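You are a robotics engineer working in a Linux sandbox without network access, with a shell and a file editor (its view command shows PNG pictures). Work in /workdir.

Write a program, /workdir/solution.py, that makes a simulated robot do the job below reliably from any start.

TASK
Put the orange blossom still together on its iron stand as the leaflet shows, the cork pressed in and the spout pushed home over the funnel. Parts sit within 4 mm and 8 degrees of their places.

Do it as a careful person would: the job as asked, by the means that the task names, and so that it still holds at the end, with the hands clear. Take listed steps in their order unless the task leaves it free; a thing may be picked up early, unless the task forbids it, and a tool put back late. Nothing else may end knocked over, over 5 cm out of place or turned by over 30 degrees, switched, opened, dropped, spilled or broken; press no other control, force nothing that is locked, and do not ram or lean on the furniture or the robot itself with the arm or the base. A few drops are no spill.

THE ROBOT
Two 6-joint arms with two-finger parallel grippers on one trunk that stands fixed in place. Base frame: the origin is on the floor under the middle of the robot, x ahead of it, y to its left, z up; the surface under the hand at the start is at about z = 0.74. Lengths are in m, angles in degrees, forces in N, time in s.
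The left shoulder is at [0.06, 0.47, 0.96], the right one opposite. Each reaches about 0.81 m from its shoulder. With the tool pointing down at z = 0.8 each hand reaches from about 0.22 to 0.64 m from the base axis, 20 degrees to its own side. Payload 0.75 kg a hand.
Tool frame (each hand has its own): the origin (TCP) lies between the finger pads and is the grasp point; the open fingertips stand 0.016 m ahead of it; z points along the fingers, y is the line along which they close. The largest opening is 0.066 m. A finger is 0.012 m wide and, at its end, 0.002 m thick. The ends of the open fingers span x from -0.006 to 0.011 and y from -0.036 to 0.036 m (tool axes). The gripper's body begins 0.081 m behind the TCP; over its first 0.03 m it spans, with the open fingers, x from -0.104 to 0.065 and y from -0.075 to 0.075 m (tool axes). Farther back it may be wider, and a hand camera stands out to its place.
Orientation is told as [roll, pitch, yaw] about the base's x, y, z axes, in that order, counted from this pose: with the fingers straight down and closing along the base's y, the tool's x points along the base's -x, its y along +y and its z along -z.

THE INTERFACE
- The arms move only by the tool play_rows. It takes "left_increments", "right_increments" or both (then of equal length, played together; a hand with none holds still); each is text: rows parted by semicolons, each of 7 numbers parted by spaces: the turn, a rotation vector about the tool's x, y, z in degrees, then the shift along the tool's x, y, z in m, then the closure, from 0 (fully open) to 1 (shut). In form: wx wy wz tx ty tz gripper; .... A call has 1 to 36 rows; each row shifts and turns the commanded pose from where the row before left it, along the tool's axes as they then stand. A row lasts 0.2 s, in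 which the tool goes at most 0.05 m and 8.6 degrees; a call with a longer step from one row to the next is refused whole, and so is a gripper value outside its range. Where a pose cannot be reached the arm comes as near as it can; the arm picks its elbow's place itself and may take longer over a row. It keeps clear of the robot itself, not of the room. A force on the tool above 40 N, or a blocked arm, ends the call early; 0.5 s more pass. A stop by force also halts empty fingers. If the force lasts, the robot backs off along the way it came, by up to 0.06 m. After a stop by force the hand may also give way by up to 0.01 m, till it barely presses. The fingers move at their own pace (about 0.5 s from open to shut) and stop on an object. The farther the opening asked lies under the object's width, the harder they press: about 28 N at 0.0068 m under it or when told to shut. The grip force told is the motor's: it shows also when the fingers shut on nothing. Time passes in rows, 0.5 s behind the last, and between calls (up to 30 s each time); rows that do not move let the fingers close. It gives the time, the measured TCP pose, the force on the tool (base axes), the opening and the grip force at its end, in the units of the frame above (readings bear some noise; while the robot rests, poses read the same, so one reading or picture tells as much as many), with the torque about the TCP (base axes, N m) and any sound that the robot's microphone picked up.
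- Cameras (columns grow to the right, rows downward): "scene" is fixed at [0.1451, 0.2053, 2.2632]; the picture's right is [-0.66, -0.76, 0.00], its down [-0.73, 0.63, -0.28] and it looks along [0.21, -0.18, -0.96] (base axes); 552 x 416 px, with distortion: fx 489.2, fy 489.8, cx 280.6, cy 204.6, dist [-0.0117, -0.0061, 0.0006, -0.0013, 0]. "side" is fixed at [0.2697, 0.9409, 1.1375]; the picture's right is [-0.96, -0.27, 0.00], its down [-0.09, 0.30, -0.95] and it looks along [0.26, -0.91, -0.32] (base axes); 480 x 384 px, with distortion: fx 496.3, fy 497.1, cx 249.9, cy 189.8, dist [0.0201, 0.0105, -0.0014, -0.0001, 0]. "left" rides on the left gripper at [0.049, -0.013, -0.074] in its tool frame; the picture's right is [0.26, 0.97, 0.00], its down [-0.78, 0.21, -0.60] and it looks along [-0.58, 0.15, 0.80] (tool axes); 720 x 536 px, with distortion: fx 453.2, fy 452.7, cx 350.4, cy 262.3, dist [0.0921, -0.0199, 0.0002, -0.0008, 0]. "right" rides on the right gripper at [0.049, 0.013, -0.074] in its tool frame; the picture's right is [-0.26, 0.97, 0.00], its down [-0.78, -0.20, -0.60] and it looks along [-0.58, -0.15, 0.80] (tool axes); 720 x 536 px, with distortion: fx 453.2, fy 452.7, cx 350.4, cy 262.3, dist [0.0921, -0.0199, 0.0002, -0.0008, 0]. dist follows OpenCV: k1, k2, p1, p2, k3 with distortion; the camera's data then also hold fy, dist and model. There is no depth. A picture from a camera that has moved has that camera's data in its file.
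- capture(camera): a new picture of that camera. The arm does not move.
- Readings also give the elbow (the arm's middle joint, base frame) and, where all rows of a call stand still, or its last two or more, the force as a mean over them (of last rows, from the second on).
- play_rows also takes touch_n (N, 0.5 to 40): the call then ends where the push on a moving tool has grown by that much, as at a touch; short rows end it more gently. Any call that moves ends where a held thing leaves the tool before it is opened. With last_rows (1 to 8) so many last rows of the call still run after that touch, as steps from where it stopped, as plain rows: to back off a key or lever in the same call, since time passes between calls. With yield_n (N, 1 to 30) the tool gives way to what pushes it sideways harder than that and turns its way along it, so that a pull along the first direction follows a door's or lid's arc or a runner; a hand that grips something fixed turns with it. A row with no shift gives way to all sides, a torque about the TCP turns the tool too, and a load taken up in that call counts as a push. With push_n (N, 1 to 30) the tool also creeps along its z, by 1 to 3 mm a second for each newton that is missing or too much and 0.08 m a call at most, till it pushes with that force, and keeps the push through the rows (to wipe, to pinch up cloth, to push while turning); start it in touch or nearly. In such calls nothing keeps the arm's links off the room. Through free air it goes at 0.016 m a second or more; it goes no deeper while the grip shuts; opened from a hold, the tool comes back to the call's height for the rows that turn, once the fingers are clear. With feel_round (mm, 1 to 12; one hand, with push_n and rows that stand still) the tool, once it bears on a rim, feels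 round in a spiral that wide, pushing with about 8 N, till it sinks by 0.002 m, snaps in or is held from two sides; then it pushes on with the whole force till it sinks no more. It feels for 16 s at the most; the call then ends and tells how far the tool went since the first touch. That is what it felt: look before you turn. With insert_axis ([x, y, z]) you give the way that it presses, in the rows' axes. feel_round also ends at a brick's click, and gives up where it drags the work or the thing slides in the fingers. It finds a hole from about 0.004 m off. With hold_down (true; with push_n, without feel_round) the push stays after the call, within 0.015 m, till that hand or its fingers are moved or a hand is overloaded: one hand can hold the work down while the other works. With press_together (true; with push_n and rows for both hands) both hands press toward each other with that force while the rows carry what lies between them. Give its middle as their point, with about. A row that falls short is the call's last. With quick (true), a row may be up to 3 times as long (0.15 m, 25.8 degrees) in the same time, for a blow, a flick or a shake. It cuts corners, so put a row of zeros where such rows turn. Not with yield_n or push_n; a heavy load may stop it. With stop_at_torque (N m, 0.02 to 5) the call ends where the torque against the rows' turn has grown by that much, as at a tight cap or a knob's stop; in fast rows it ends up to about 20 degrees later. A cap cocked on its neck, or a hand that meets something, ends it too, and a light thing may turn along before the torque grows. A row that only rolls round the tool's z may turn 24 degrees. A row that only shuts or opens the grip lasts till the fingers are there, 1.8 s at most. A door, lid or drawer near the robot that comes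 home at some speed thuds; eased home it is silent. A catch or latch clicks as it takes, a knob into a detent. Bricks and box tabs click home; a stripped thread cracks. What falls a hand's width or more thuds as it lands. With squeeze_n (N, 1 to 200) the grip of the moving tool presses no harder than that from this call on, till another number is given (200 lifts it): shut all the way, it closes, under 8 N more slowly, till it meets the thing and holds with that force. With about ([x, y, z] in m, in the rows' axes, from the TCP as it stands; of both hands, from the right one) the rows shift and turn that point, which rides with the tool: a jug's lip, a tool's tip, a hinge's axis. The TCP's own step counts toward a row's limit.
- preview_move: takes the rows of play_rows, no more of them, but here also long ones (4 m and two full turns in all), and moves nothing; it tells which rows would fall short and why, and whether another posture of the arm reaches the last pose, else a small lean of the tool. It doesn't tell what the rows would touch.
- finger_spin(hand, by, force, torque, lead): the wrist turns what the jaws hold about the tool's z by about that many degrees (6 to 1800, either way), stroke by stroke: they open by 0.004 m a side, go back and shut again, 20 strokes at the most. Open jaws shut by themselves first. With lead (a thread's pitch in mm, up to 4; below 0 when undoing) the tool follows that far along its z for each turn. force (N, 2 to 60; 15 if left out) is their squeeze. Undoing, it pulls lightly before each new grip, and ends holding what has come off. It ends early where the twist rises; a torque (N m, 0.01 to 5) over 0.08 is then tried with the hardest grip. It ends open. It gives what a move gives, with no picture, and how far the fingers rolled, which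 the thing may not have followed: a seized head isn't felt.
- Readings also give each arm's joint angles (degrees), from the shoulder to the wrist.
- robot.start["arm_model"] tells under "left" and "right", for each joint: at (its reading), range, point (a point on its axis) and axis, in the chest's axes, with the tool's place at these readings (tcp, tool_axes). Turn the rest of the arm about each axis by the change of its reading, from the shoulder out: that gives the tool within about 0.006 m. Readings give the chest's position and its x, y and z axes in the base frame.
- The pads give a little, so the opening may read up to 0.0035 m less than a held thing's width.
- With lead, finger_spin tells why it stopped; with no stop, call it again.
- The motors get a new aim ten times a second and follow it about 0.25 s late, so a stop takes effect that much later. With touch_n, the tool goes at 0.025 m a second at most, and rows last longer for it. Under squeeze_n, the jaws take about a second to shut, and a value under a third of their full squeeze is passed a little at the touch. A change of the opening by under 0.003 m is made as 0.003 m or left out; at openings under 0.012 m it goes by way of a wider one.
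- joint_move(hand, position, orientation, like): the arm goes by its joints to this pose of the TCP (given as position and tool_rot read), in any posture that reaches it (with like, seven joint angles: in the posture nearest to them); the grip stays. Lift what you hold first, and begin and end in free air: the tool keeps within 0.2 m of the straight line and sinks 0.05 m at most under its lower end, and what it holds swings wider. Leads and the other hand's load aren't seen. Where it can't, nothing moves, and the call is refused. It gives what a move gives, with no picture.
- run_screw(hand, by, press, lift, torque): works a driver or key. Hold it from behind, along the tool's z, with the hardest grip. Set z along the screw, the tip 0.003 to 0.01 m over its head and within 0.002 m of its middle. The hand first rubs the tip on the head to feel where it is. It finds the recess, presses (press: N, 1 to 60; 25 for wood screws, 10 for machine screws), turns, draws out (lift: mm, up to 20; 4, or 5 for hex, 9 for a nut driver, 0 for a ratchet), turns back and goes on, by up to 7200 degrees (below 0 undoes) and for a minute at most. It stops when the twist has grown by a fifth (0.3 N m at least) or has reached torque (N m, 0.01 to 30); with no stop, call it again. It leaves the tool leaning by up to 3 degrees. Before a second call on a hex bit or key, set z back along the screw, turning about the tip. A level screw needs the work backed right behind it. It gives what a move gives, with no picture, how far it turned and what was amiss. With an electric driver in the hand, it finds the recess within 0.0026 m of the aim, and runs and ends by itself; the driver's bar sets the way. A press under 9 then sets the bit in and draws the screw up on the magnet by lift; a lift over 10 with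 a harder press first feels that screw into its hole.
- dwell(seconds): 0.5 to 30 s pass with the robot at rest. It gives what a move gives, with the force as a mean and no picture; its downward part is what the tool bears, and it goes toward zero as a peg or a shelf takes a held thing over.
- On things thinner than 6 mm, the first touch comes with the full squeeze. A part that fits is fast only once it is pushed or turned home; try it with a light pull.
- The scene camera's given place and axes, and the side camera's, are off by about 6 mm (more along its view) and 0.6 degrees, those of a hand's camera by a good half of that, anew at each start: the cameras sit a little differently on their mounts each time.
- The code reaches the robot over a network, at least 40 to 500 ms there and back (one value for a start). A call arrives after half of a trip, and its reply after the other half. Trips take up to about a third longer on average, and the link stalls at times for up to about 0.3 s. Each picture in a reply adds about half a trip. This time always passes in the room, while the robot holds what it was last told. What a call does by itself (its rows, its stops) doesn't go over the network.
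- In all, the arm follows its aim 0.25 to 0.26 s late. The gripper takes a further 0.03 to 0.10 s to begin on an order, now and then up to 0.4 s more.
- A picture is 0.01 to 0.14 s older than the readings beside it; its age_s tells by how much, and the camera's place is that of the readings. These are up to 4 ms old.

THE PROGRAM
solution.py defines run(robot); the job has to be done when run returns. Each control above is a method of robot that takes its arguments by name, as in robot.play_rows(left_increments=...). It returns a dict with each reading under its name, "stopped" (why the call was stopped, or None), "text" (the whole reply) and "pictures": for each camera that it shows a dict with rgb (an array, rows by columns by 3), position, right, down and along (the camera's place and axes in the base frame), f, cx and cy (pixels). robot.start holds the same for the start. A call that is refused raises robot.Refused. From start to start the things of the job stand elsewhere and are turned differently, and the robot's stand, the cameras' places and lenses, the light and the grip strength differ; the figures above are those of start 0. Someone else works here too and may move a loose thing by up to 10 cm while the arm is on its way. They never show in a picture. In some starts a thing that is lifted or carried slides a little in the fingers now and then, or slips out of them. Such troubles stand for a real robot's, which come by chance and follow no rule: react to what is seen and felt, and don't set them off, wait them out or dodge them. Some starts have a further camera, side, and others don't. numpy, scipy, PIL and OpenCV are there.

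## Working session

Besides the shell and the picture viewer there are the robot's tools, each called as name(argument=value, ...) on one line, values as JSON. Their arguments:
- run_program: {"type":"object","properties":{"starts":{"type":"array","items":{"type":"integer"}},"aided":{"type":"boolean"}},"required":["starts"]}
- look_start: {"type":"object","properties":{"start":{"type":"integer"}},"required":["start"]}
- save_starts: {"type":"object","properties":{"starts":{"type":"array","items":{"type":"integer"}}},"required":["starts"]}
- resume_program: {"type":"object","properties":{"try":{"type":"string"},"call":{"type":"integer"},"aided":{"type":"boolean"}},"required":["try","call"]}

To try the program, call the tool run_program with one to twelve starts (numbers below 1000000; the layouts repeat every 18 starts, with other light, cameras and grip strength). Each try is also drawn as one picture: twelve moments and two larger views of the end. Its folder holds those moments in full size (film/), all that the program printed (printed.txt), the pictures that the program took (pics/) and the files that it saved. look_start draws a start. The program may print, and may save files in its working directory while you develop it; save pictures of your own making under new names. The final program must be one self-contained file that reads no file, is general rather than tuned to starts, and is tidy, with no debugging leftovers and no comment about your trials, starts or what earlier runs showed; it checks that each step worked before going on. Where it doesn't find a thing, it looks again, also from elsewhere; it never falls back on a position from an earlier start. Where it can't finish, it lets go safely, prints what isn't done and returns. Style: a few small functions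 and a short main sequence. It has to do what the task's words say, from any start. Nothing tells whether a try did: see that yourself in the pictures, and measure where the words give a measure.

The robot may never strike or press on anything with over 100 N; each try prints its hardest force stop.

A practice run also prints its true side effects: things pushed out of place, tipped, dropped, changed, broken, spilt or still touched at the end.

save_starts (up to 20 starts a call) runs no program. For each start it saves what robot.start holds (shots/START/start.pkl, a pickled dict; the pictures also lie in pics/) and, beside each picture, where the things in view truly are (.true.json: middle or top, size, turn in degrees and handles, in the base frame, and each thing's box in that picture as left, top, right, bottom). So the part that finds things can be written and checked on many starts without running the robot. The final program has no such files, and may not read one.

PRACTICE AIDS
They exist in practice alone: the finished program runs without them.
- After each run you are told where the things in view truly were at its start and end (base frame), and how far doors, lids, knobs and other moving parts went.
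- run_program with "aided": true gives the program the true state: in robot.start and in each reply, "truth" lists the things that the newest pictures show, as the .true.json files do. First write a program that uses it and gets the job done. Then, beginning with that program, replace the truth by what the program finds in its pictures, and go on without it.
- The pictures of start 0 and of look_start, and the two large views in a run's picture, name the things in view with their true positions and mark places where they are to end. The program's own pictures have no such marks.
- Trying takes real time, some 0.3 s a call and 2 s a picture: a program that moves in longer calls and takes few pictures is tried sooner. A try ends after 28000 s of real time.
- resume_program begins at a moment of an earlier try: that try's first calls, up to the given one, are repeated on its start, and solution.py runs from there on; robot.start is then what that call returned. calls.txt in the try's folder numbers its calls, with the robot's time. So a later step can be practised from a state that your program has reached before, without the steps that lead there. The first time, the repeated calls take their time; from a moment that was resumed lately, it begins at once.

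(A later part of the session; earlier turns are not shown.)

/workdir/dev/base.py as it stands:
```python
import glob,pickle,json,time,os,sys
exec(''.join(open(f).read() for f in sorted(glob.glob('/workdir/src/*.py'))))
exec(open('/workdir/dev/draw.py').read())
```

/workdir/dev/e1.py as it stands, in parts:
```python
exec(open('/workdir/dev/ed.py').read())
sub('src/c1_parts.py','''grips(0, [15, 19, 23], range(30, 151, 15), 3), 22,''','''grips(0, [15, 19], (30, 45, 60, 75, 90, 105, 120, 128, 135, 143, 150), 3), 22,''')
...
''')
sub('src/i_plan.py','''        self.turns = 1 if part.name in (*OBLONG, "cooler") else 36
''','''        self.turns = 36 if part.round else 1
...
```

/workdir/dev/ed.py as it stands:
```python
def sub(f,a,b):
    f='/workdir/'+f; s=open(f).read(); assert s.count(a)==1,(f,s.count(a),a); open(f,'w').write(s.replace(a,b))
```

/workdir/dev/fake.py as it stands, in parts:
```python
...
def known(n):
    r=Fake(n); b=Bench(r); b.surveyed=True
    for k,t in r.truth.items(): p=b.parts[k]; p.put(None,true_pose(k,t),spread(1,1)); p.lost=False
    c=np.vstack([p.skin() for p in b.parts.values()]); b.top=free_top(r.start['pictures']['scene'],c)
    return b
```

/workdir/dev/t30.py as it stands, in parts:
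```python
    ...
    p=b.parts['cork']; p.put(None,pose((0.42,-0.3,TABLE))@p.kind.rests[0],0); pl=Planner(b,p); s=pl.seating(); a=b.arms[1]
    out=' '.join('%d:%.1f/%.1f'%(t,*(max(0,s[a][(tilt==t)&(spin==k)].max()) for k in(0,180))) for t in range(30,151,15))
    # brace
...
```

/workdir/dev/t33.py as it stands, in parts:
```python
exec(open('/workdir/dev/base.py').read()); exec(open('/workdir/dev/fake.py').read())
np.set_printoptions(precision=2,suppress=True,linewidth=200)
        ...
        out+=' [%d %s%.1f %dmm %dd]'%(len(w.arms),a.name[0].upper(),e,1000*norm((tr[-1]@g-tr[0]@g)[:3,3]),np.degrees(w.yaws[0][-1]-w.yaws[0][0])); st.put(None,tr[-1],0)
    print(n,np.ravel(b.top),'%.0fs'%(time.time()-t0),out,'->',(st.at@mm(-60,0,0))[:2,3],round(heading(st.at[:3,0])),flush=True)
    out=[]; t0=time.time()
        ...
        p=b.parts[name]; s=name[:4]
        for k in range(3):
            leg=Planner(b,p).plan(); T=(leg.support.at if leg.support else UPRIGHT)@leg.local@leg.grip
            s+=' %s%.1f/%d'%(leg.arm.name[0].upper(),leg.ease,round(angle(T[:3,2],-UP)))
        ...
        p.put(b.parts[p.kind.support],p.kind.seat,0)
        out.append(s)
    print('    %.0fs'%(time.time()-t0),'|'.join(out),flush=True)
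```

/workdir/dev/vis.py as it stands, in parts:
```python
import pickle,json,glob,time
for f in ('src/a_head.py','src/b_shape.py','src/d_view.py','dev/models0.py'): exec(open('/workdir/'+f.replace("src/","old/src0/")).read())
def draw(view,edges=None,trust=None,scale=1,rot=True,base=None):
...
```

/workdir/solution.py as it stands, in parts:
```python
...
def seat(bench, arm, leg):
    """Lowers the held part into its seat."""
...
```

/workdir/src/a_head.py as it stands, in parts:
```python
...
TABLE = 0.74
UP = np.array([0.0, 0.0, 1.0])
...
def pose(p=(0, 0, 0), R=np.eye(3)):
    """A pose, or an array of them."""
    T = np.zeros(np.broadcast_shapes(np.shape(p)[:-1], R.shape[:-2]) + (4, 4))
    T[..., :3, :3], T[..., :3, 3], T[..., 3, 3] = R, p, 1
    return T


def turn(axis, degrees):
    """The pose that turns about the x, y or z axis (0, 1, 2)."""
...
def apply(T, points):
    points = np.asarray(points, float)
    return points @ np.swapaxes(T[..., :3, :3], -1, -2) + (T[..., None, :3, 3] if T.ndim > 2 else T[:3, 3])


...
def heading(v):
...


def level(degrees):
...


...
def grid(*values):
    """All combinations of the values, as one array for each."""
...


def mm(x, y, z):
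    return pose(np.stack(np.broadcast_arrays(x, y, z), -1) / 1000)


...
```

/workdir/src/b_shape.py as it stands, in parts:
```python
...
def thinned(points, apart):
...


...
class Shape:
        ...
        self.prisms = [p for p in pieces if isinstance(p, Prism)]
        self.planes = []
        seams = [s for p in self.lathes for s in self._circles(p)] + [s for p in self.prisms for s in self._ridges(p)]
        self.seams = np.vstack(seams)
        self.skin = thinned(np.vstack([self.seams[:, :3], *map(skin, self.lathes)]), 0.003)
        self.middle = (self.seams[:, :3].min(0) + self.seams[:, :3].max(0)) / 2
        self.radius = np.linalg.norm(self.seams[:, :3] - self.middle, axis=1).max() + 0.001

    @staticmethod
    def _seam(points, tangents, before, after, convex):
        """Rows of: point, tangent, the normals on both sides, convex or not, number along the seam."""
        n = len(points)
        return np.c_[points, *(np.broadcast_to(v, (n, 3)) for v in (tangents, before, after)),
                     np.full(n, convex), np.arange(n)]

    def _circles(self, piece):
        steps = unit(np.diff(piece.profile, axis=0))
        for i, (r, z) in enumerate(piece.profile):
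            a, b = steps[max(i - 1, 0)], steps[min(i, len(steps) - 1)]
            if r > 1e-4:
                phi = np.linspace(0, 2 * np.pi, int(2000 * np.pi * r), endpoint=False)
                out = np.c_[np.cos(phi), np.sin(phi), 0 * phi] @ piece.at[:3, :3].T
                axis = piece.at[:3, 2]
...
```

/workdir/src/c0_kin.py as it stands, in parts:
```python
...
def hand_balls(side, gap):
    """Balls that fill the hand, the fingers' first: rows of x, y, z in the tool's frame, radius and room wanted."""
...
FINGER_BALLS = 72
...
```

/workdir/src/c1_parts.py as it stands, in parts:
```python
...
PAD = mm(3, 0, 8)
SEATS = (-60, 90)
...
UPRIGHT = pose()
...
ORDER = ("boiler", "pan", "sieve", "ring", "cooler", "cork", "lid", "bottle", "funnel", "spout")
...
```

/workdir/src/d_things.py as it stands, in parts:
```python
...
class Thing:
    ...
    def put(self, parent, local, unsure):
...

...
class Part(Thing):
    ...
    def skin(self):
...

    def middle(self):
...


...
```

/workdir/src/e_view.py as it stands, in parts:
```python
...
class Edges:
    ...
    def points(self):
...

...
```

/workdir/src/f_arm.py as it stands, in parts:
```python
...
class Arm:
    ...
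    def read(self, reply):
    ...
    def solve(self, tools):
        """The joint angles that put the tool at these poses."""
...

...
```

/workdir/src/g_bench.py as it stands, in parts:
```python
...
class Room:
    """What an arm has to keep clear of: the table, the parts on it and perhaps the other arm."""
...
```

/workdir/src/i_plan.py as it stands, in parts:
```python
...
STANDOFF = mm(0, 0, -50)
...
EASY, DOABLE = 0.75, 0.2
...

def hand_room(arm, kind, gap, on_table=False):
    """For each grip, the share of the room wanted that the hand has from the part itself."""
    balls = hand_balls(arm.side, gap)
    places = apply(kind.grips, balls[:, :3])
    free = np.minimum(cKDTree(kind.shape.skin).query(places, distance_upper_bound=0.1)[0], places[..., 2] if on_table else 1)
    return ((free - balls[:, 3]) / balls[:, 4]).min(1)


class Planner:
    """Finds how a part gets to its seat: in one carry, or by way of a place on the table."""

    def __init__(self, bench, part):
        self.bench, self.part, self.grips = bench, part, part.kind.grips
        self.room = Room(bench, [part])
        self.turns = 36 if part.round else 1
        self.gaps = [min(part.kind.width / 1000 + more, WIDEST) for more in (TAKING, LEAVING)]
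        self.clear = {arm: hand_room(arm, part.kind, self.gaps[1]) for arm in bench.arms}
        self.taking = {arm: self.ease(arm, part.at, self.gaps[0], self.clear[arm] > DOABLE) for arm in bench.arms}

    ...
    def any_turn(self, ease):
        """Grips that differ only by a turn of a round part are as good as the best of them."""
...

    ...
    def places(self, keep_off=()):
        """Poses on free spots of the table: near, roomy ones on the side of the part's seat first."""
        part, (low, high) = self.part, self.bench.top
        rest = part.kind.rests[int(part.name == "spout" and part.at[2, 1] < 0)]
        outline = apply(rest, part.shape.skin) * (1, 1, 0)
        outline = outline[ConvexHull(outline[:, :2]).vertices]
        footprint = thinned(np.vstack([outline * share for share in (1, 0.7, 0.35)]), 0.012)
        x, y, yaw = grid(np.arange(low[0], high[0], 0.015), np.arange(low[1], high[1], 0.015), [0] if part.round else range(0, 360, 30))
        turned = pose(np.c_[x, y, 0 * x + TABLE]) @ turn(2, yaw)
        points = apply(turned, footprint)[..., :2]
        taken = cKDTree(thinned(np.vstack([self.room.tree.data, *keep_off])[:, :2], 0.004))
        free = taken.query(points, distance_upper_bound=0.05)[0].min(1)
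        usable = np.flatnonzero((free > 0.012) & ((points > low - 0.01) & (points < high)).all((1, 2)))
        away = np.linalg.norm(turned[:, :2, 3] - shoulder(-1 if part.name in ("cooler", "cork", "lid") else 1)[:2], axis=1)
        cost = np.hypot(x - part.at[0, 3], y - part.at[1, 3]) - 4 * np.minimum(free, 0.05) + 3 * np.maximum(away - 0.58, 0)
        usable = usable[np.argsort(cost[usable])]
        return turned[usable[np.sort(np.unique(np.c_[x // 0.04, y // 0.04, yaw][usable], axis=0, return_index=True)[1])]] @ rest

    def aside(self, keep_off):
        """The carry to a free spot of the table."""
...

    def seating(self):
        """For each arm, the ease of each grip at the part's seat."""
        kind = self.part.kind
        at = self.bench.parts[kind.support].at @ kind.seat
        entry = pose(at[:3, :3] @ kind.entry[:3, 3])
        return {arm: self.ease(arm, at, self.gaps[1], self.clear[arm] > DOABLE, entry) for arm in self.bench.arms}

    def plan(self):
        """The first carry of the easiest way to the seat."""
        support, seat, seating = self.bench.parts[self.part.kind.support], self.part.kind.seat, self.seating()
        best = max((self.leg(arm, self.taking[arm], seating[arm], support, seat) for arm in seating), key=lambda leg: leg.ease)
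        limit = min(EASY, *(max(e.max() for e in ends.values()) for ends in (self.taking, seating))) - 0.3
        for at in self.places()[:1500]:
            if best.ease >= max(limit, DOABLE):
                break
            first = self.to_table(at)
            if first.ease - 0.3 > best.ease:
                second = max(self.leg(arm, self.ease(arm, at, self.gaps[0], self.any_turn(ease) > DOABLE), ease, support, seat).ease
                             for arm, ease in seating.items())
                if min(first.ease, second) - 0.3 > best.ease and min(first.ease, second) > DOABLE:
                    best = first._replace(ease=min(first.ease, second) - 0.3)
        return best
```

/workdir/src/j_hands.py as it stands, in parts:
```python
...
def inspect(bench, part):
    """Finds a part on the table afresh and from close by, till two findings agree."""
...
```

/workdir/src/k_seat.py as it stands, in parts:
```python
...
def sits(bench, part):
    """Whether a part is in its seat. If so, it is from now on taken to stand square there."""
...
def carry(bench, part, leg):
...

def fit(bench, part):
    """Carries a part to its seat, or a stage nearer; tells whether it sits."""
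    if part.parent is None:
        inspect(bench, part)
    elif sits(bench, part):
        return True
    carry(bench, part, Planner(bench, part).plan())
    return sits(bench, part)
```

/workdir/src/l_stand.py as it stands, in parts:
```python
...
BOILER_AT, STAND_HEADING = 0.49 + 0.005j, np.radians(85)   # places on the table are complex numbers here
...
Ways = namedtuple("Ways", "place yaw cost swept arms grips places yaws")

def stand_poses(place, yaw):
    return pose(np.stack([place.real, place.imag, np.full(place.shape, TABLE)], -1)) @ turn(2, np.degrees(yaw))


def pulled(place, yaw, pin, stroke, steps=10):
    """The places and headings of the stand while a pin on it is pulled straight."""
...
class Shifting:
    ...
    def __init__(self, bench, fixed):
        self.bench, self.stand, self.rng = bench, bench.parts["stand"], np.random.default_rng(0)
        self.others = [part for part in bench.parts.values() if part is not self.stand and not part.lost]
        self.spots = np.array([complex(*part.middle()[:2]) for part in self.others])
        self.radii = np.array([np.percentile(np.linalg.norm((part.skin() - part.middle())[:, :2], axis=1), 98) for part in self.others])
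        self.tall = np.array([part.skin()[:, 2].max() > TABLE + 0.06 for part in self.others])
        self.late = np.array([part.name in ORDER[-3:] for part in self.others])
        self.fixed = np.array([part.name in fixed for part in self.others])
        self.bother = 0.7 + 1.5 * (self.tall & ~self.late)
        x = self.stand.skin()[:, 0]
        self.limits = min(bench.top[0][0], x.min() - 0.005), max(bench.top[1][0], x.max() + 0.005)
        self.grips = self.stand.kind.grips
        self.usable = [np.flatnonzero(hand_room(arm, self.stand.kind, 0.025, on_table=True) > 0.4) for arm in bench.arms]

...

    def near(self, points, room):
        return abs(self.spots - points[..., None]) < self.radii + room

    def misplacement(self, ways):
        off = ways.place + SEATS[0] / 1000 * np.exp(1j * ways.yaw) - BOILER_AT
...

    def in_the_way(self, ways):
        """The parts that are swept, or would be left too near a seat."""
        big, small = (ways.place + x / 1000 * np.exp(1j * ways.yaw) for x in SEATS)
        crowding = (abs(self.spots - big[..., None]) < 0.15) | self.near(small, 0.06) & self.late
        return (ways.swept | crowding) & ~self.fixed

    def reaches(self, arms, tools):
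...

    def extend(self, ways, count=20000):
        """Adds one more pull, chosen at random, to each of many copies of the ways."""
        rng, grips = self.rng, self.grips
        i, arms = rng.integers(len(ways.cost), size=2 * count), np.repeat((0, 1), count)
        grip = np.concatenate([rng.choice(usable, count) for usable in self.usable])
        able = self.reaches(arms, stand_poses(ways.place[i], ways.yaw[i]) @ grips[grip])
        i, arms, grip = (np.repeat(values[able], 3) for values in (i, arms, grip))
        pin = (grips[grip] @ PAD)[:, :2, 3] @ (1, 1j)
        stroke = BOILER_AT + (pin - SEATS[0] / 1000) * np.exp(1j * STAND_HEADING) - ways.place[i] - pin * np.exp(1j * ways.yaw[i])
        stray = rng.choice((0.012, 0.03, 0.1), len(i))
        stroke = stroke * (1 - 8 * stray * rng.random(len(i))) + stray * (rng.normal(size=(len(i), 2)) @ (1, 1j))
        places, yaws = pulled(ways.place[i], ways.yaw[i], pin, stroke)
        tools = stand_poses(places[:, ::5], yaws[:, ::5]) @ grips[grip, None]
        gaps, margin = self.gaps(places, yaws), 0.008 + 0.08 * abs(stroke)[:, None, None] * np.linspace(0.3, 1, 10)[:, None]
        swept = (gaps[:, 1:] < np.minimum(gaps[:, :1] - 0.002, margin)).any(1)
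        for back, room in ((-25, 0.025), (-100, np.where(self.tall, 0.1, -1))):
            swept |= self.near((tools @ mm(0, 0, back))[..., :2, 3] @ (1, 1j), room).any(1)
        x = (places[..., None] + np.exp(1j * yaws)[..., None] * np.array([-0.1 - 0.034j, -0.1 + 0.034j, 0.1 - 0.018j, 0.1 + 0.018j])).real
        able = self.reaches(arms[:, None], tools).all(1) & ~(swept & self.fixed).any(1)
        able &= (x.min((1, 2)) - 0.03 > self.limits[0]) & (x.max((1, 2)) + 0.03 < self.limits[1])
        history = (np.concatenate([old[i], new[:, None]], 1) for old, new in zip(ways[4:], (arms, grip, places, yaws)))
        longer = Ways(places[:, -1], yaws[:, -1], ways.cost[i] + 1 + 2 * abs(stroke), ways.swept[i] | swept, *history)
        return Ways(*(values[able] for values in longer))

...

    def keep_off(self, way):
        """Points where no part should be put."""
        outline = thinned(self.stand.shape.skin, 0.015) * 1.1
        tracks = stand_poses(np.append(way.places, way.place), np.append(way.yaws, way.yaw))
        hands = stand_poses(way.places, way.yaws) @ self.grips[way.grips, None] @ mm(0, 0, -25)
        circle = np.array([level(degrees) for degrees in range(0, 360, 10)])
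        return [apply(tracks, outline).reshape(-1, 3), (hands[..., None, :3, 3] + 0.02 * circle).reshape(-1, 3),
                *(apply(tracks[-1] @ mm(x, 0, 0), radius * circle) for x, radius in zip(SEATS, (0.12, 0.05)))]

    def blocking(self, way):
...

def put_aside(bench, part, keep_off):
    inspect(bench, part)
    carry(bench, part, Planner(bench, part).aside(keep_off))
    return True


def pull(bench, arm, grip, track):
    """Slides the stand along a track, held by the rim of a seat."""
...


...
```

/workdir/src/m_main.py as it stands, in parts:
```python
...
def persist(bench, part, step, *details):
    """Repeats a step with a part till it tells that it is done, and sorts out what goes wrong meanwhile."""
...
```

```bash
cd /workdir && python3 - <<'E'
exec(open('/workdir/dev/ed.py').read())
f='/workdir/src/l_stand.py'; a=open(f).read(); i=a.index('    def extend('); j=a.index('    def keep_off(')
open(f,'w').write(a[:i]+'''    def within_limits(self, places, yaws):
        corners = np.array([-0.1 - 0.034j, -0.1 + 0.034j, 0.1 - 0.018j, 0.1 + 0.018j])
        x = (places[..., None] + np.exp(1j * yaws)[..., None] * corners).real
        return (x.min((1, 2)) - 0.03 > self.limits[0]) & (x.max((1, 2)) + 0.03 < self.limits[1])

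    def sweeps(self, places, yaws, tools):
        """Which of the other things the stand or the hand would come too near in each pull."""
        gaps, margin = self.gaps(places, yaws), 0.008 + 0.08 * abs(places - places[:, :1])[..., None]
        swept = (gaps < np.minimum(gaps[:, :1] - 0.002, margin)).any(1)
        hand = hand_balls(0, 0.03)[np.r_[1:FINGER_BALLS:3, FINGER_BALLS:FINGER_BALLS + 11]]
        balls = apply(np.concatenate([tools, tools[:, [0, -1]] @ STANDOFF], 1), hand[:, :3]).reshape(len(tools), -1, 3)
        flat, room = balls[..., :2] @ (1, 1j), np.resize(hand[:, 3] + hand[:, 4] + 0.004, balls.shape[1])
        for k, (spot, radius, top) in enumerate(zip(self.spots, self.radii, self.tops)):
            swept[:, k] |= ((abs(flat - spot) < radius + room) & (balls[..., 2] < top + room)).any(1)
        return swept

    def random_pulls(self, ways, count):
        """Pulls that start from the ways and head more or less for the goal: which way, arm, grip, pin and stroke."""
        rng, i, arms = self.rng, self.rng.integers(len(ways.cost), size=2 * count), np.repeat((0, 1), count)
        grips = np.concatenate([rng.choice(usable, count) for usable in self.usable])
        able = self.reaches(arms, stand_poses(ways.place[i], ways.yaw[i]) @ self.grips[grips])
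        i, arms, grips = (np.repeat(values[able], 3) for values in (i, arms, grips))
        pins = (self.grips @ PAD)[grips, :2, 3] @ (1, 1j)
        direct = BOILER_AT + (pins - SEATS[0] / 1000) * np.exp(1j * STAND_HEADING) - ways.place[i] - pins * np.exp(1j * ways.yaw[i])
        stray = rng.choice((0.012, 0.03, 0.1), len(i))
        return i, arms, grips, pins, direct * (1 - 8 * stray * rng.random(len(i))) + stray * (rng.normal(size=(len(i), 2)) @ (1, 1j))

    def extend(self, ways):
        """Many ways that are one pull longer."""
        i, arms, grips, pins, strokes = self.random_pulls(ways, 20000)
        places, yaws = pulled(ways.place[i], ways.yaw[i], pins, strokes)
        tools = stand_poses(places[:, ::5], yaws[:, ::5]) @ self.grips[grips, None]
        able = self.reaches(arms[:, None], tools).all(1) & self.within_limits(places, yaws)
        i, arms, grips, strokes, places, yaws, tools = (values[able] for values in (i, arms, grips, strokes, places, yaws, tools))
        swept = ways.swept[i] | self.sweeps(places, yaws, tools)
        history = (np.concatenate([old[i], new[:, None]], 1) for old, new in zip(ways[4:], (arms, grips, places, yaws)))
        longer = Ways(places[:, -1], yaws[:, -1], ways.cost[i] + 1 + 2 * abs(strokes), swept, *history)
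        return some(longer, ~(swept & self.fixed).any(1))

    def plan(self):
        """The best way found, as a single one of Ways."""
        at, none = self.stand.at, np.zeros((1, 0), int)
        ways = Ways(np.array([complex(*at[:2, 3])]), np.radians([heading(at[:3, 0])]), np.zeros(1),
                    np.zeros((1, len(self.others)), bool), none, none, np.zeros((1, 0, 11)), np.zeros((1, 0, 11)))
        found = []
        for pulls in range(6):
            total = ways.cost + self.misplacement(ways) + self.in_the_way(ways) @ self.bother
            found += [(total[i], some(ways, i)) for i in np.argsort(total)[:1]]
            if not len(total) or pulls == 5 or min(cost for cost, _ in found) < pulls + 1.2:
                return min(found, key=lambda way: way[0])[1]
            promise = ways.cost + 0.6 * np.sqrt(self.misplacement(ways)) + 0.7 * ways.swept @ self.bother
            ways = self.extend(some(ways, np.argsort(promise)[:400]))

'''+a[j:])
sub('src/l_stand.py','''def stand_poses(''','''def some(ways, which):
    return Ways(*(values[which] for values in ways))


def stand_poses(''')
sub('src/l_stand.py','''        self.tall = np.array([part.skin()[:, 2].max() > TABLE + 0.06 for part in self.others])
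''','''        self.tops = np.array([part.skin()[:, 2].max() for part in self.others])
''')
sub('src/l_stand.py','''1.5 * (self.tall & ~self.late)''','''1.5 * ((self.tops > TABLE + 0.06) & ~self.late)''')
sub('src/l_stand.py','''    def near(self, points, room):
        return abs(self.spots - points[..., None]) < self.radii + room

''','')
sub('src/l_stand.py','''self.near(small, 0.06) & self.late''','''(abs(self.spots - small[..., None]) < self.radii + 0.06) & self.late''')
sub('src/l_stand.py','''def put_aside(bench, part, keep_off):
    inspect(bench, part)
    carry(bench, part, Planner(bench, part).aside(keep_off))
    return True


''','')
sub('src/k_seat.py','''def fit(bench, part):''','''def put_aside(bench, part, keep_off):
    inspect(bench, part)
    carry(bench, part, Planner(bench, part).aside(keep_off))
    return True


def fit(bench, part):''')
sub('src/k_seat.py','''    if part.parent is None:
        inspect(bench, part)
    elif sits(bench, part):
        return True
''','''    if sits(bench, part):
        return True
    hindering, keep_off = Planner(bench, part).hindrances()
    for other in hindering:
        persist(bench, other, put_aside, keep_off)
    if part.parent is None:
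        inspect(bench, part)
''')
sub('src/i_plan.py','''    def seating(self):
        """For each arm, the ease of each grip at the part's seat."""
        kind = self.part.kind
        at = self.bench.parts[kind.support].at @ kind.seat
        entry = pose(at[:3, :3] @ kind.entry[:3, 3])
        return {arm: self.ease(arm, at, self.gaps[1], self.clear[arm] > DOABLE, entry) for arm in self.bench.arms}
''','''    def seating(self):
        """For each arm, the ease of each grip at the part's seat."""
        entry = pose(self.seat[:3, :3] @ self.part.kind.entry[:3, 3])
        return {arm: self.ease(arm, self.seat, self.gaps[1], self.clear[arm] > DOABLE, entry) for arm in self.bench.arms}

    def hindrances(self):
        """The loose parts that leave the hand too little room at the seat, and the points that it needs."""
        bench, now = self.bench, max(ease.max() for ease in self.seating().values())
        loose = [bench.parts[name] for name in ORDER if bench.parts[name].parent is None and name != self.part.name]
        self.room = Room(bench, [self.part, *loose])
        arm, ease = max(self.seating().items(), key=lambda item: item[1].max())
        places, radii, wanted = arm.balls(arm.solve(self.seat @ self.grips[ease.argmax()] @ np.array([UPRIGHT, STANDOFF])), self.gaps[1])
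        near = [part for part in loose if ((cKDTree(part.skin()).query(places)[0] - radii) / wanted).min() < 0.7]
        outlines = places[..., None, :] + (radii + wanted)[:, None, None] * turn(2, np.arange(0, 360, 20))[:, :3, 0]
        return near if now < 0.6 * ease.max() else [], [outlines[places[..., 2] - radii < TABLE + 0.13].reshape(-1, 3)]
''')
sub('src/i_plan.py','''        self.room = Room(bench, [part])
''','''        self.room, self.seat = Room(bench, [part]), bench.parts[part.kind.support].at @ part.kind.seat
''')
sub('dev/t33.py','''        for k in range(3):
            leg=Planner''','''        h,ko=Planner(b,p).hindrances()
        for o in h: leg=Planner(b,o).aside(ko); o.put(None,leg.local,0); s+=' <%s%.1f(%.2f,%.2f)>'%(o.name[:4],leg.ease,*leg.local[:2,3])
        for k in range(3):
            leg=Planner''')
sub('dev/t33.py','''print(n,np.ravel(b.top),''','''print(n,''')
sub('dev/t33.py','''        out.append(s)
''','''        if leg.ease<0.75 or k or h: out.append(s)
''')
E
(OMP_NUM_THREADS=1 timeout 560 python3 dev/t33.py 6 12 14 16 0 2 4 8 10 > v/a.txt 2>&1 &) ; OMP_NUM_THREADS=1 timeout 560 python3 dev/t33.py 1 3 5 7 9 11 13 15 17 > v/b.txt 2>&1; sleep 10; cat v/a.txt v/b.txt
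```

```text
6 21s  bottR1.0(0.45,-0.21) sievL1.0(0.39,0.25) spouL1.0(0.34,0.06) [4 R0.6 61mm 17d] bottR0.9(0.42,0.15) [3 R0.8 67mm 0d] bottL1.0(0.42,0.15) [2 R0.6 36mm -8d] bottL1.0(0.42,0.15) [1 L-0.7 100mm 36d] -> [0.5  0.01] 84
    26s funn R0.7/20 L1.0/10
12 18s  sievL1.0(0.35,0.15) corkL1.0(0.32,0.05) spouL1.0(0.29,0.09) ringL1.0(0.51,0.47) [5 R1.0 24mm 5d] bottR1.0(0.44,-0.30) [3 R0.7 160mm 51d] [2 R0.5 192mm 68d] [1 R0.9 151mm 42d] -> [0.49 0.01] 84
    104s cork R0.3/128|bott R0.7/10 L1.0/10|funn R0.7/10 L1.0/10
14 24s  coolR0.9(0.61,-0.43) funnR1.0(0.37,-0.16) sievL1.0(0.40,0.20) corkR0.9(0.46,-0.19) spouL0.7(0.52,0.26) ringL1.0(0.54,0.50) [5 R0.6 125mm 7d] sievL1.0(0.40,0.20) [3 L0.9 175mm 55d] [2 L0.5 148mm 53d] [1 L0.9 61mm 22d] -> [0.49 0.  ] 75
    17s cork R0.5/135|bott R0.7/10 L1.0/20|funn L0.5/50
16 7s  ringL1.0(0.48,0.47) [5 R0.7 63mm -2d] funnR1.0(0.32,-0.01) [4 L0.6 88mm 25d] [3 R0.7 108mm 24d] [2 R0.5 58mm 12d] [1 L0.6 93mm 33d] -> [0.49 0.  ] 82
    22s bott R0.7/20 L1.0/10|spou R0.5/10 L0.8/90
0 10s  funnL1.0(0.37,0.09) sievL1.0(0.40,0.27) spouR0.8(0.36,-0.03) ringL1.0(0.60,0.27) [2 R0.7 214mm -68d] [1 L0.7 274mm -79d] -> [0.51 0.01] 100
    53s cool R0.4/40|cork R0.6/128|bott R0.7/10 L1.0/20|spou L0.5/50 L0.8/90
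2 6s  sievL1.0(0.35,0.18) spouR1.0(0.31,-0.00) [2 R0.6 214mm 36d] [1 R0.6 104mm -20d] -> [0.48 0.  ] 92
    57s cool R0.5/20 R0.8/30|cork R0.4/128|bott R0.7/20 L1.0/20|funn R0.7/20 L1.0/10
4 7s  sievL1.0(0.37,0.21) spouL1.0(0.34,0.10) ringL1.0(0.61,0.50) [2 R0.7 113mm -10d] [2 L0.5 123mm 45d] [1 R0.5 47mm 17d] -> [0.49 0.01] 85
    10s boil L0.9/20|pan L1.0/20|siev L1.0/20|ring L1.0/20|cool R0.6/30|cork R0.5/135|lid R1.0/40|bott R0.7/20 L1.0/20|funn L0.5/50|spou L1.0/90
16 [ 0.29 -0.73  0.7   0.55] 8s  ringL1.0(0.48,0.47) [5 R0.6 41mm 12d] [4 R0.7 101mm -1d] [3 L0.7 97mm 32d] [2 R0.8 99mm 16d] [1 L0.6 100mm 35d] -> [0.49 0.01] 84
    80s boil L0.9/20|pan L1.0/20|siev L0.8/25|ring L1.0/20|cool R0.8/30|cork R0.1/90|lid R1.0/40|bott R0.7/10 L1.0/10|funn R0.7/10 L1.0/10|spou L0.5/20 L0.8/90
1 10s  sievL1.0(0.48,0.50) spouR1.0(0.36,0.11) [3 R0.6 227mm -73d] ringL1.0(0.39,0.20) [2 L0.5 291mm -87d] [1 L0.6 79mm -25d] -> [0.49 0.  ] 81
    26s cool R0.4/40|cork R0.5/128|bott R0.7/10 L1.0/10|funn R0.7/10 L1.0/20
3 6s  sievL1.0(0.54,0.28) spouL1.0(0.34,0.11) [2 R1.0 109mm -19d] [1 L0.7 190mm -60d] -> [0.49 0.  ] 86
    28s cool R0.4/40|bott R0.7/10 L1.0/20|funn R0.7/10 L1.0/20
5 7s  spouL1.0(0.30,0.19) ringL1.0(0.54,0.32) [4 R0.6 119mm 35d] [2 L0.5 149mm 53d] [1 L0.6 143mm 49d] -> [0.49 0.  ] 83
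    64s cork R0.4/128|bott R0.7/10 L1.0/10
7 1s  [1 L0.8 87mm 31d] -> [0.49 0.  ] 84
    21s cool R0.5/30 R0.8/30|cork R0.7/128|bott R0.7/30 L1.0/20|funn R0.7/40 L1.0/20
9 7s  sievL1.0(0.36,0.32) corkR1.0(0.38,-0.18) spouL1.0(0.32,0.24) [3 L0.5 124mm 41d] [2 L0.6 170mm 59d] [1 L1.0 206mm 70d] -> [ 0.49 -0.  ] 76
    57s cork R0.4/128|bott R0.7/30 L1.0/10|funn R0.7/30 L1.0/10
11 3s  spouL1.0(0.34,0.09) [2 L1.0 82mm -10d] [1 L0.9 68mm -23d] -> [0.5  0.01] 89
    67s cork R0.4/128|bott R0.7/10 L1.0/10
13 4s  funnL1.0(0.39,0.21) corkR1.0(0.54,-0.17) [1 L0.5 69mm 4d] -> [0.49 0.  ] 80
    15s cork R0.7/128|bott L0.6/70
15 2s  ringL1.0(0.55,0.52) [1 R0.8 142mm -8d] -> [0.5  0.01] 85
    22s cork R0.6/128|bott R0.7/10 L1.0/10|funn R0.7/30 L1.0/10|spou L0.7/90
17 7s  sievL1.0(0.33,0.30) ringL1.0(0.54,0.32) [3 L0.7 159mm 53d] [2 L0.5 177mm 61d] [1 L0.9 177mm 61d] -> [0.49 0.01] 84
    22s cool R0.5/20 R0.8/30|cork R0.6/128|bott R0.7/20 L1.0/10|funn R0.5/40 L1.0/10
```

```bash
cd /workdir && pkill -f t33.py; python3 - <<'E'
exec(open('/workdir/dev/ed.py').read())
sub('src/l_stand.py','''            promise = ways.cost + 0.6 * np.sqrt(self.misplacement(ways)) + 0.7 * ways.swept @ self.bother
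            ways = self.extend(some(ways, np.argsort(promise)[:400]))
''','''            ways = some(ways, np.argsort(ways.cost + 0.6 * np.sqrt(self.misplacement(ways)) + 0.7 * ways.swept @ self.bother))
            ways = self.extend(some(ways, distinct(ways.place.real // 0.015, ways.place.imag // 0.015, ways.yaw // 0.15)[:300]))
''')
sub('src/a_head.py','''def mm(x, y, z):''','''def distinct(*columns):
    """The numbers of the rows that don't repeat an earlier one."""
    return np.sort(np.unique(np.c_[*columns], axis=0, return_index=True)[1])


def mm(x, y, z):''')
sub('src/i_plan.py','''turned[usable[np.sort(np.unique(np.c_[x // 0.04, y // 0.04, yaw][usable], axis=0, return_index=True)[1])]] @ rest''','''turned[usable[distinct(x[usable] // 0.04, y[usable] // 0.04, yaw[usable])]] @ rest''')
sub('src/i_plan.py','''        taken = cKDTree(thinned(np.vstack([self.room.tree.data, *keep_off])[:, :2], 0.004))
''','''        top = TABLE + apply(rest, part.shape.skin)[:, 2].max()
        taken = cKDTree(thinned(np.vstack([self.room.tree.data, *(off[off[:, 2] < top] for off in keep_off)])[:, :2], 0.004))
''')
sub('src/i_plan.py','''        outlines = places[..., None, :] + (radii + wanted)[:, None, None] * turn(2, np.arange(0, 360, 20))[:, :3, 0]
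        return near if now < 0.6 * ease.max() else [], [outlines[places[..., 2] - radii < TABLE + 0.13].reshape(-1, 3)]
''','''        return near if now < 0.6 * ease.max() else [], [under(places, radii + wanted)]
''')
sub('src/i_plan.py','''class Planner:''','''def under(places, radii):
    """Points on the outlines of balls as seen from above, at the height of their lowest point."""
    return (places[..., None, :] + radii[:, None, None] * (turn(2, np.arange(0, 360, 15))[:, :3, 0] - UP)).reshape(-1, 3)


class Planner:''')
sub('src/i_plan.py','''self.places()[:1500]:
            if best.ease >= max(limit, DOABLE):''','''self.places()[:1500 // (6 if self.part.round else 1)]:
            if best.ease >= np.clip(limit, DOABLE, 0.35):''')
sub('src/l_stand.py','''        hands = stand_poses(way.places, way.yaws) @ self.grips[way.grips, None] @ mm(0, 0, -25)
        circle = np.array([level(degrees) for degrees in range(0, 360, 10)])
        return [apply(tracks, outline).reshape(-1, 3), (hands[..., None, :3, 3] + 0.02 * circle).reshape(-1, 3),
                *(apply(tracks[-1] @ mm(x, 0, 0), radius * circle) for x, radius in zip(SEATS, (0.12, 0.05)))]
''','''        hands = self.hands(stand_poses(way.places, way.yaws) @ self.grips[way.grips, None])
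        seats = apply(tracks[-1], [(x / 1000, 0, 0) for x in SEATS])
        return [apply(tracks, outline * (1, 1, 0)).reshape(-1, 3), under(*hands), under(seats, np.array([0.13, 0.055]))]
''')
sub('src/l_stand.py','''        hand = hand_balls(0, 0.03)[np.r_[1:FINGER_BALLS:3, FINGER_BALLS:FINGER_BALLS + 11]]
        balls = apply(np.concatenate([tools, tools[:, [0, -1]] @ STANDOFF], 1), hand[:, :3]).reshape(len(tools), -1, 3)
        flat, room = balls[..., :2] @ (1, 1j), np.resize(hand[:, 3] + hand[:, 4] + 0.004, balls.shape[1])
        for k, (spot, radius, top) in enumerate(zip(self.spots, self.radii, self.tops)):
            swept[:, k] |= ((abs(flat - spot) < radius + room) & (balls[..., 2] < top + room)).any(1)
''','''        balls, room = self.hands(tools)
        flat = balls[..., :2] @ (1, 1j)
        for k, (spot, radius, top) in enumerate(zip(self.spots, self.radii, self.tops)):
            swept[:, k] |= ((abs(flat - spot) < radius + room) & (balls[..., 2] < top + room)).any((1, 2))
''')
sub('src/l_stand.py','''    def sweeps(''','''    @staticmethod
    def hands(tools):
        """Balls that hold the hand, with room to spare, as it comes, pulls and leaves: their places and radii."""
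        hand = hand_balls(0, 0.03)[np.r_[1:FINGER_BALLS:3, FINGER_BALLS:FINGER_BALLS + 11]]
        return apply(np.concatenate([tools, tools[:, [0, -1]] @ STANDOFF], 1), hand[:, :3]), hand[:, 3] + 0.7 * hand[:, 4] + 0.004

    def sweeps(''')
E
(OMP_NUM_THREADS=1 timeout 560 python3 dev/t33.py 6 12 14 16 0 2 4 8 10 > v/a.txt 2>&1 &) ; OMP_NUM_THREADS=1 timeout 560 python3 dev/t33.py 1 3 5 7 9 11 13 15 17 > v/b.txt 2>&1; sleep 60; cat v/a.txt v/b.txt | cut -c1-250
```

```text
6 6s  sievL1.0(0.61,0.42) spouL1.0(0.32,0.21) ringL1.0(0.57,0.60) [3 R0.6 73mm -17d] [2 L0.8 152mm -9d] [1 L1.0 195mm 69d] -> [0.5  0.01] 84
    78s cork R0.1/90|bott R0.7/10 L1.0/10|funn R0.7/20 L1.0/10
12 10s  sievL1.0(0.35,0.17) corkL1.0(0.30,0.06) spouR1.0(0.31,-0.07) ringL1.0(0.51,0.47) [3 R0.2 286mm -90d] [2 L0.7 193mm -65d] [1 R0.6 98mm -33d] -> [0.49 0.01] 86
    70s cork L0.1/105|bott R0.7/20 L1.0/10|funn R0.7/20 L1.0/10
14 13s  funnR1.0(0.37,-0.16) sievL1.0(0.54,0.48) corkR0.9(0.46,-0.19) ringL1.0(0.40,0.53) [5 R0.5 189mm -2d] spouR1.0(0.35,-0.06) [3 L0.7 118mm 34d] [2 L0.9 159mm 58d] [1 L0.8 152mm 55d] -> [0.49 0.01] 83
    20s cool R0.6/30|cork R0.4/135|bott R0.7/30 L1.0/10|funn L0.5/50|spou L0.5/30 L1.0/90
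16 5s  spouR1.0(0.28,-0.02) ringL1.0(0.48,0.47) [3 R1.0 105mm 25d] [2 R0.6 166mm 35d] [1 L0.6 95mm 34d] -> [0.49 0.01] 84
    58s cork R0.1/90|bott R0.7/10 L1.0/10|funn R0.7/10 L1.0/20
0 9s  funnL1.0(0.49,0.29) sievL1.0(0.58,0.32) spouR0.8(0.46,-0.17) [3 R0.6 242mm -75d] [1 L0.6 227mm -71d] -> [0.49 0.  ] 101
    23s cool R0.5/30|cork R0.6/128|bott R0.7/20 L1.0/20|spou R0.2/40 L0.8/90
2 6s  sievL1.0(0.35,0.18) spouR1.0(0.32,0.07) [2 R0.5 213mm 45d] [1 R0.9 104mm -31d] -> [ 0.48 -0.  ] 89
    20s cool R0.5/20 R0.8/30|cork R0.4/128|bott R0.7/10 L1.0/20|funn R0.7/10 L1.0/20
1 7s  sievL1.0(0.48,0.50) spouR1.0(0.36,0.11) ringL1.0(0.62,0.24) [3 R0.7 224mm -73d] [2 L0.6 206mm -72d] [1 L0.6 102mm -37d] -> [0.49 0.  ] 85
    20s cool R0.4/40|cork R0.5/128|bott R0.7/10 L1.0/10|funn R0.7/10 L1.0/20|spou L0.6/90
3 4s  sievL1.0(0.54,0.28) spouL1.0(0.34,0.12) [2 R0.7 155mm -29d] [1 L1.0 147mm -48d] -> [0.49 0.  ] 88
    20s cool R0.4/40|bott R0.7/10 L1.0/20|funn R0.7/20 L1.0/30
5 6s  spouL1.0(0.35,0.19) ringL1.0(0.55,0.32) [3 L0.7 165mm 39d] [2 L0.7 111mm 42d] [1 R0.6 162mm 56d] -> [0.49 0.  ] 82
    21s cork R0.4/128|bott R0.7/10 L1.0/10
7 1s  [1 L0.8 87mm 31d] -> [0.49 0.  ] 84
    20s cool R0.5/30 R0.8/30|cork R0.7/128|bott R0.7/30 L1.0/20|funn R0.7/40 L1.0/20
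9 7s  sievL1.0(0.36,0.38) corkR1.0(0.38,-0.18) spouL1.0(0.37,0.26) [3 L1.0 221mm 70d] [2 L1.0 108mm 40d] [1 L1.0 184mm 64d] -> [0.49 0.  ] 81
    55s cork L0.1/128|bott R0.7/30 L1.0/10|funn R0.7/40 L1.0/10
11 2s  spouL1.0(0.31,0.02) [2 L1.0 76mm -10d] [1 L0.7 74mm -26d] -> [0.49 0.02] 85
    22s cork R0.7/128|bott R0.7/20 L1.0/10
13 4s  funnL1.0(0.39,0.21) corkR1.0(0.52,-0.18) [1 L0.5 69mm 4d] -> [0.49 0.  ] 80
    15s cork R0.7/128|bott L0.6/70
15 2s  ringL1.0(0.55,0.52) [1 R0.8 142mm -8d] -> [0.5  0.01] 85
    24s cork R0.6/128|bott R0.7/10 L1.0/10|funn R0.7/30 L1.0/10|spou L0.7/90
17 8s  bottR1.0(0.39,-0.27) spouL1.0(0.30,0.08) ringL1.0(0.54,0.30) [3 R0.5 215mm -71d] [2 L0.6 127mm -47d] [1 L0.3 180mm -62d] -> [0.49 0.01] 85
    22s cool R0.4/40|cork R0.4/128|bott R0.7/10 L1.0/10|funn R0.5/40 L1.0/20
```

```bash
cd /workdir && pkill -f t33.py; cat > dev/t36.py <<'E'
exec(open('/workdir/dev/base.py').read()); exec(open('/workdir/dev/fake.py').read())
np.set_printoptions(precision=2,suppress=True,linewidth=200)
TL=(30, 45, 60, 75, 90, 105, 120, 128, 135, 143, 150)
around,height,tilt,way,spin=grid(range(0,360,10),[15,19],TL,(90,),(0,180))
for n in map(int,sys.argv[1:]):
    b=known(n); b.parts['stand'].put(None,pose((0.49,0.005,TABLE))@turn(2,85)@mm(60,0,0),0)
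    for k in ORDER[:5]: p=b.parts[k]; p.put(b.parts[p.kind.support],p.kind.seat,0)
    p=b.parts['cork']; pl=Planner(b,p); s=pl.seating(); a=b.arms[1]
    f=lambda e:' '.join('%d:%.1f/%.1f'%(t,*(max(0,e[(tilt==t)&(spin==k)].max()) for k in(0,180))) for t in TL[4:])
    print(n,{k:b.parts[k].middle()[:2] for k in('cork','bottle','lid','funnel')}); print(' take',f(pl.taking[a])); print(' seat',f(s[a])); print([h.name for h in pl.hindrances()[0]]); print(' free',f(pl.seating()[a]))
E
OMP_NUM_THREADS=1 python3 dev/t36.py 6 16 9 12 2
```

```text
6 {'cork': array([ 0.34, -0.01]), 'bottle': array([ 0.47, -0.23]), 'lid': array([ 0.44, -0.41]), 'funnel': array([ 0.37, -0.23])}
 take 90:0.1/0.1 105:0.1/0.0 120:0.0/0.0 128:0.1/0.8 135:0.1/1.0 143:1.0/1.0 150:1.0/1.0
 seat 90:1.0/1.0 105:1.0/1.0 120:0.6/0.9 128:0.2/0.2 135:0.1/0.1 143:0.1/0.1 150:0.1/0.1
[]
 free 90:1.0/1.0 105:1.0/1.0 120:1.0/1.0 128:0.8/0.9 135:0.7/0.5 143:0.1/0.1 150:0.1/0.1
16 {'cork': array([ 0.36, -0.38]), 'bottle': array([ 0.51, -0.31]), 'lid': array([ 0.4 , -0.52]), 'funnel': array([ 0.44, -0.25])}
 take 90:0.1/0.1 105:0.1/0.1 120:0.0/0.1 128:0.0/0.5 135:0.1/0.9 143:1.0/1.0 150:1.0/1.0
 seat 90:1.0/1.0 105:1.0/1.0 120:0.7/1.0 128:0.1/0.2 135:0.1/0.1 143:0.1/0.1 150:0.1/0.1
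[]
 free 90:1.0/1.0 105:1.0/1.0 120:1.0/1.0 128:0.8/0.9 135:0.7/0.5 143:0.1/0.1 150:0.1/0.1
9 {'cork': array([ 0.39, -0.04]), 'bottle': array([ 0.47, -0.16]), 'lid': array([ 0.37, -0.34]), 'funnel': array([ 0.61, -0.14])}
 take 90:0.1/0.1 105:0.1/0.1 120:0.0/0.1 128:0.0/0.3 135:0.1/0.7 143:0.8/0.3 150:1.0/0.1
 seat 90:1.0/1.0 105:1.0/0.8 120:0.6/0.4 128:0.2/0.2 135:0.3/0.1 143:0.1/0.1 150:0.1/0.1
[]
 free 90:1.0/1.0 105:1.0/1.0 120:1.0/1.0 128:0.8/0.9 135:0.7/0.5 143:0.1/0.1 150:0.1/0.1
12 {'cork': array([ 0.45, -0.01]), 'bottle': array([ 0.45, -0.29]), 'lid': array([ 0.4 , -0.58]), 'funnel': array([ 0.36, -0.2 ])}
 take 90:0.1/0.0 105:0.0/0.0 120:0.0/0.0 128:0.1/0.1 135:0.0/0.0 143:0.0/0.1 150:0.0/0.0
 seat 90:1.0/1.0 105:1.0/1.0 120:0.6/0.5 128:0.2/0.2 135:0.1/0.1 143:0.1/0.1 150:0.1/0.1
[]
 free 90:1.0/1.0 105:1.0/1.0 120:1.0/1.0 128:0.8/0.9 135:0.7/0.4 143:0.1/0.1 150:0.1/0.1
2 {'cork': array([ 0.38, -0.17]), 'bottle': array([ 0.62, -0.39]), 'lid': array([ 0.36, -0.43]), 'funnel': array([ 0.44, -0.25])}
 take 90:0.1/0.1 105:0.1/0.1 120:0.1/0.0 128:0.1/0.8 135:0.1/1.0 143:0.8/0.8 150:0.8/0.9
 seat 90:1.0/1.0 105:1.0/1.0 120:1.0/1.0 128:0.6/0.5 135:0.1/0.1 143:0.1/0.1 150:0.1/0.1
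[]
 free 90:1.0/1.0 105:1.0/1.0 120:1.0/1.0 128:0.8/0.9 135:0.7/0.5 143:0.1/0.1 150:0.1/0.1
```

```bash
cd /workdir && python3 - <<'E'
exec(open('/workdir/dev/ed.py').read())
sub('src/i_plan.py','''def hand_room(arm, kind, gap, on_table=False):
    """For each grip, the share of the room wanted that the hand has from the part itself."""
    balls = hand_balls(arm.side, gap)
    places = apply(kind.grips, balls[:, :3])
    free = np.minimum(cKDTree(kind.shape.skin).query(places, distance_upper_bound=0.1)[0], places[..., 2] if on_table else 1)
    return ((free - balls[:, 3]) / balls[:, 4]).min(1)
''','''def hand_room(arm, part, gap, floor=0):
    """For each grip, the share of the room wanted that the hand has from the part itself and from a floor."""
    balls = hand_balls(arm.side, gap)
    places = apply(part.at @ part.kind.grips, balls[:, :3])
    free = np.minimum(cKDTree(part.skin()).query(places, distance_upper_bound=0.1)[0], places[..., 2] - floor)
    return ((free - balls[:, 3]) / balls[:, 4]).min(1)
''')
sub('src/i_plan.py','''hand_room(arm, part.kind, self.gaps[1])''','''hand_room(arm, part, self.gaps[1])''')
sub('src/l_stand.py','''hand_room(arm, self.stand.kind, 0.025, on_table=True)''','''hand_room(arm, self.stand, 0.025, TABLE)''')
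sub('src/i_plan.py','''        bench, now = self.bench, max(ease.max() for ease in self.seating().values())
        loose = [bench.parts[name] for name in ORDER if bench.parts[name].parent is None and name != self.part.name]
        self.room = Room(bench, [self.part, *loose])
        arm, ease = max(self.seating().items(), key=lambda item: item[1].max())
''','''        def easiest():
            eases = {arm: np.minimum(ease, self.any_turn(hand_room(arm, self.part, self.gaps[1], TABLE))) for arm, ease in self.seating().items()}
            return max(eases.items(), key=lambda item: item[1].max())
        bench, now = self.bench, easiest()[1].max()
        loose = [bench.parts[name] for name in ORDER if bench.parts[name].parent is None and name != self.part.name]
        self.room = Room(bench, [self.part, *loose])
        arm, ease = easiest()
''')
E
(OMP_NUM_THREADS=1 timeout 560 python3 dev/t33.py 6 12 2  > v/a.txt 2>&1 &) ; OMP_NUM_THREADS=1 timeout 560 python3 dev/t33.py 9 16 5 17 > v/b.txt 2>&1; sleep 5; cat v/a.txt v/b.txt | cut -c1-250 | grep -v '\->'
```

```text
    28s cork <bott1.0(0.37,0.07)> R0.8/128|funn R0.7/20 L1.0/10
    23s cork <bott1.0(0.36,-0.01)> R0.8/128|funn R0.7/20 L1.0/10
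    24s cool R0.5/20 R0.8/30|cork R0.4/128|bott R0.7/10 L1.0/20|funn R0.7/10 L1.0/20
    24s cork <bott1.0(0.38,0.09)> R0.8/128|funn R0.7/40 L1.0/10
    22s cork <funn1.0(0.36,-0.03)> R0.8/128|bott R0.7/30 L1.0/10
    23s cork <bott1.0(0.34,0.04)> R0.6/128
    24s cool R0.4/40|cork R0.4/128|bott R0.7/10 L1.0/10|funn R0.5/40 L1.0/20
```

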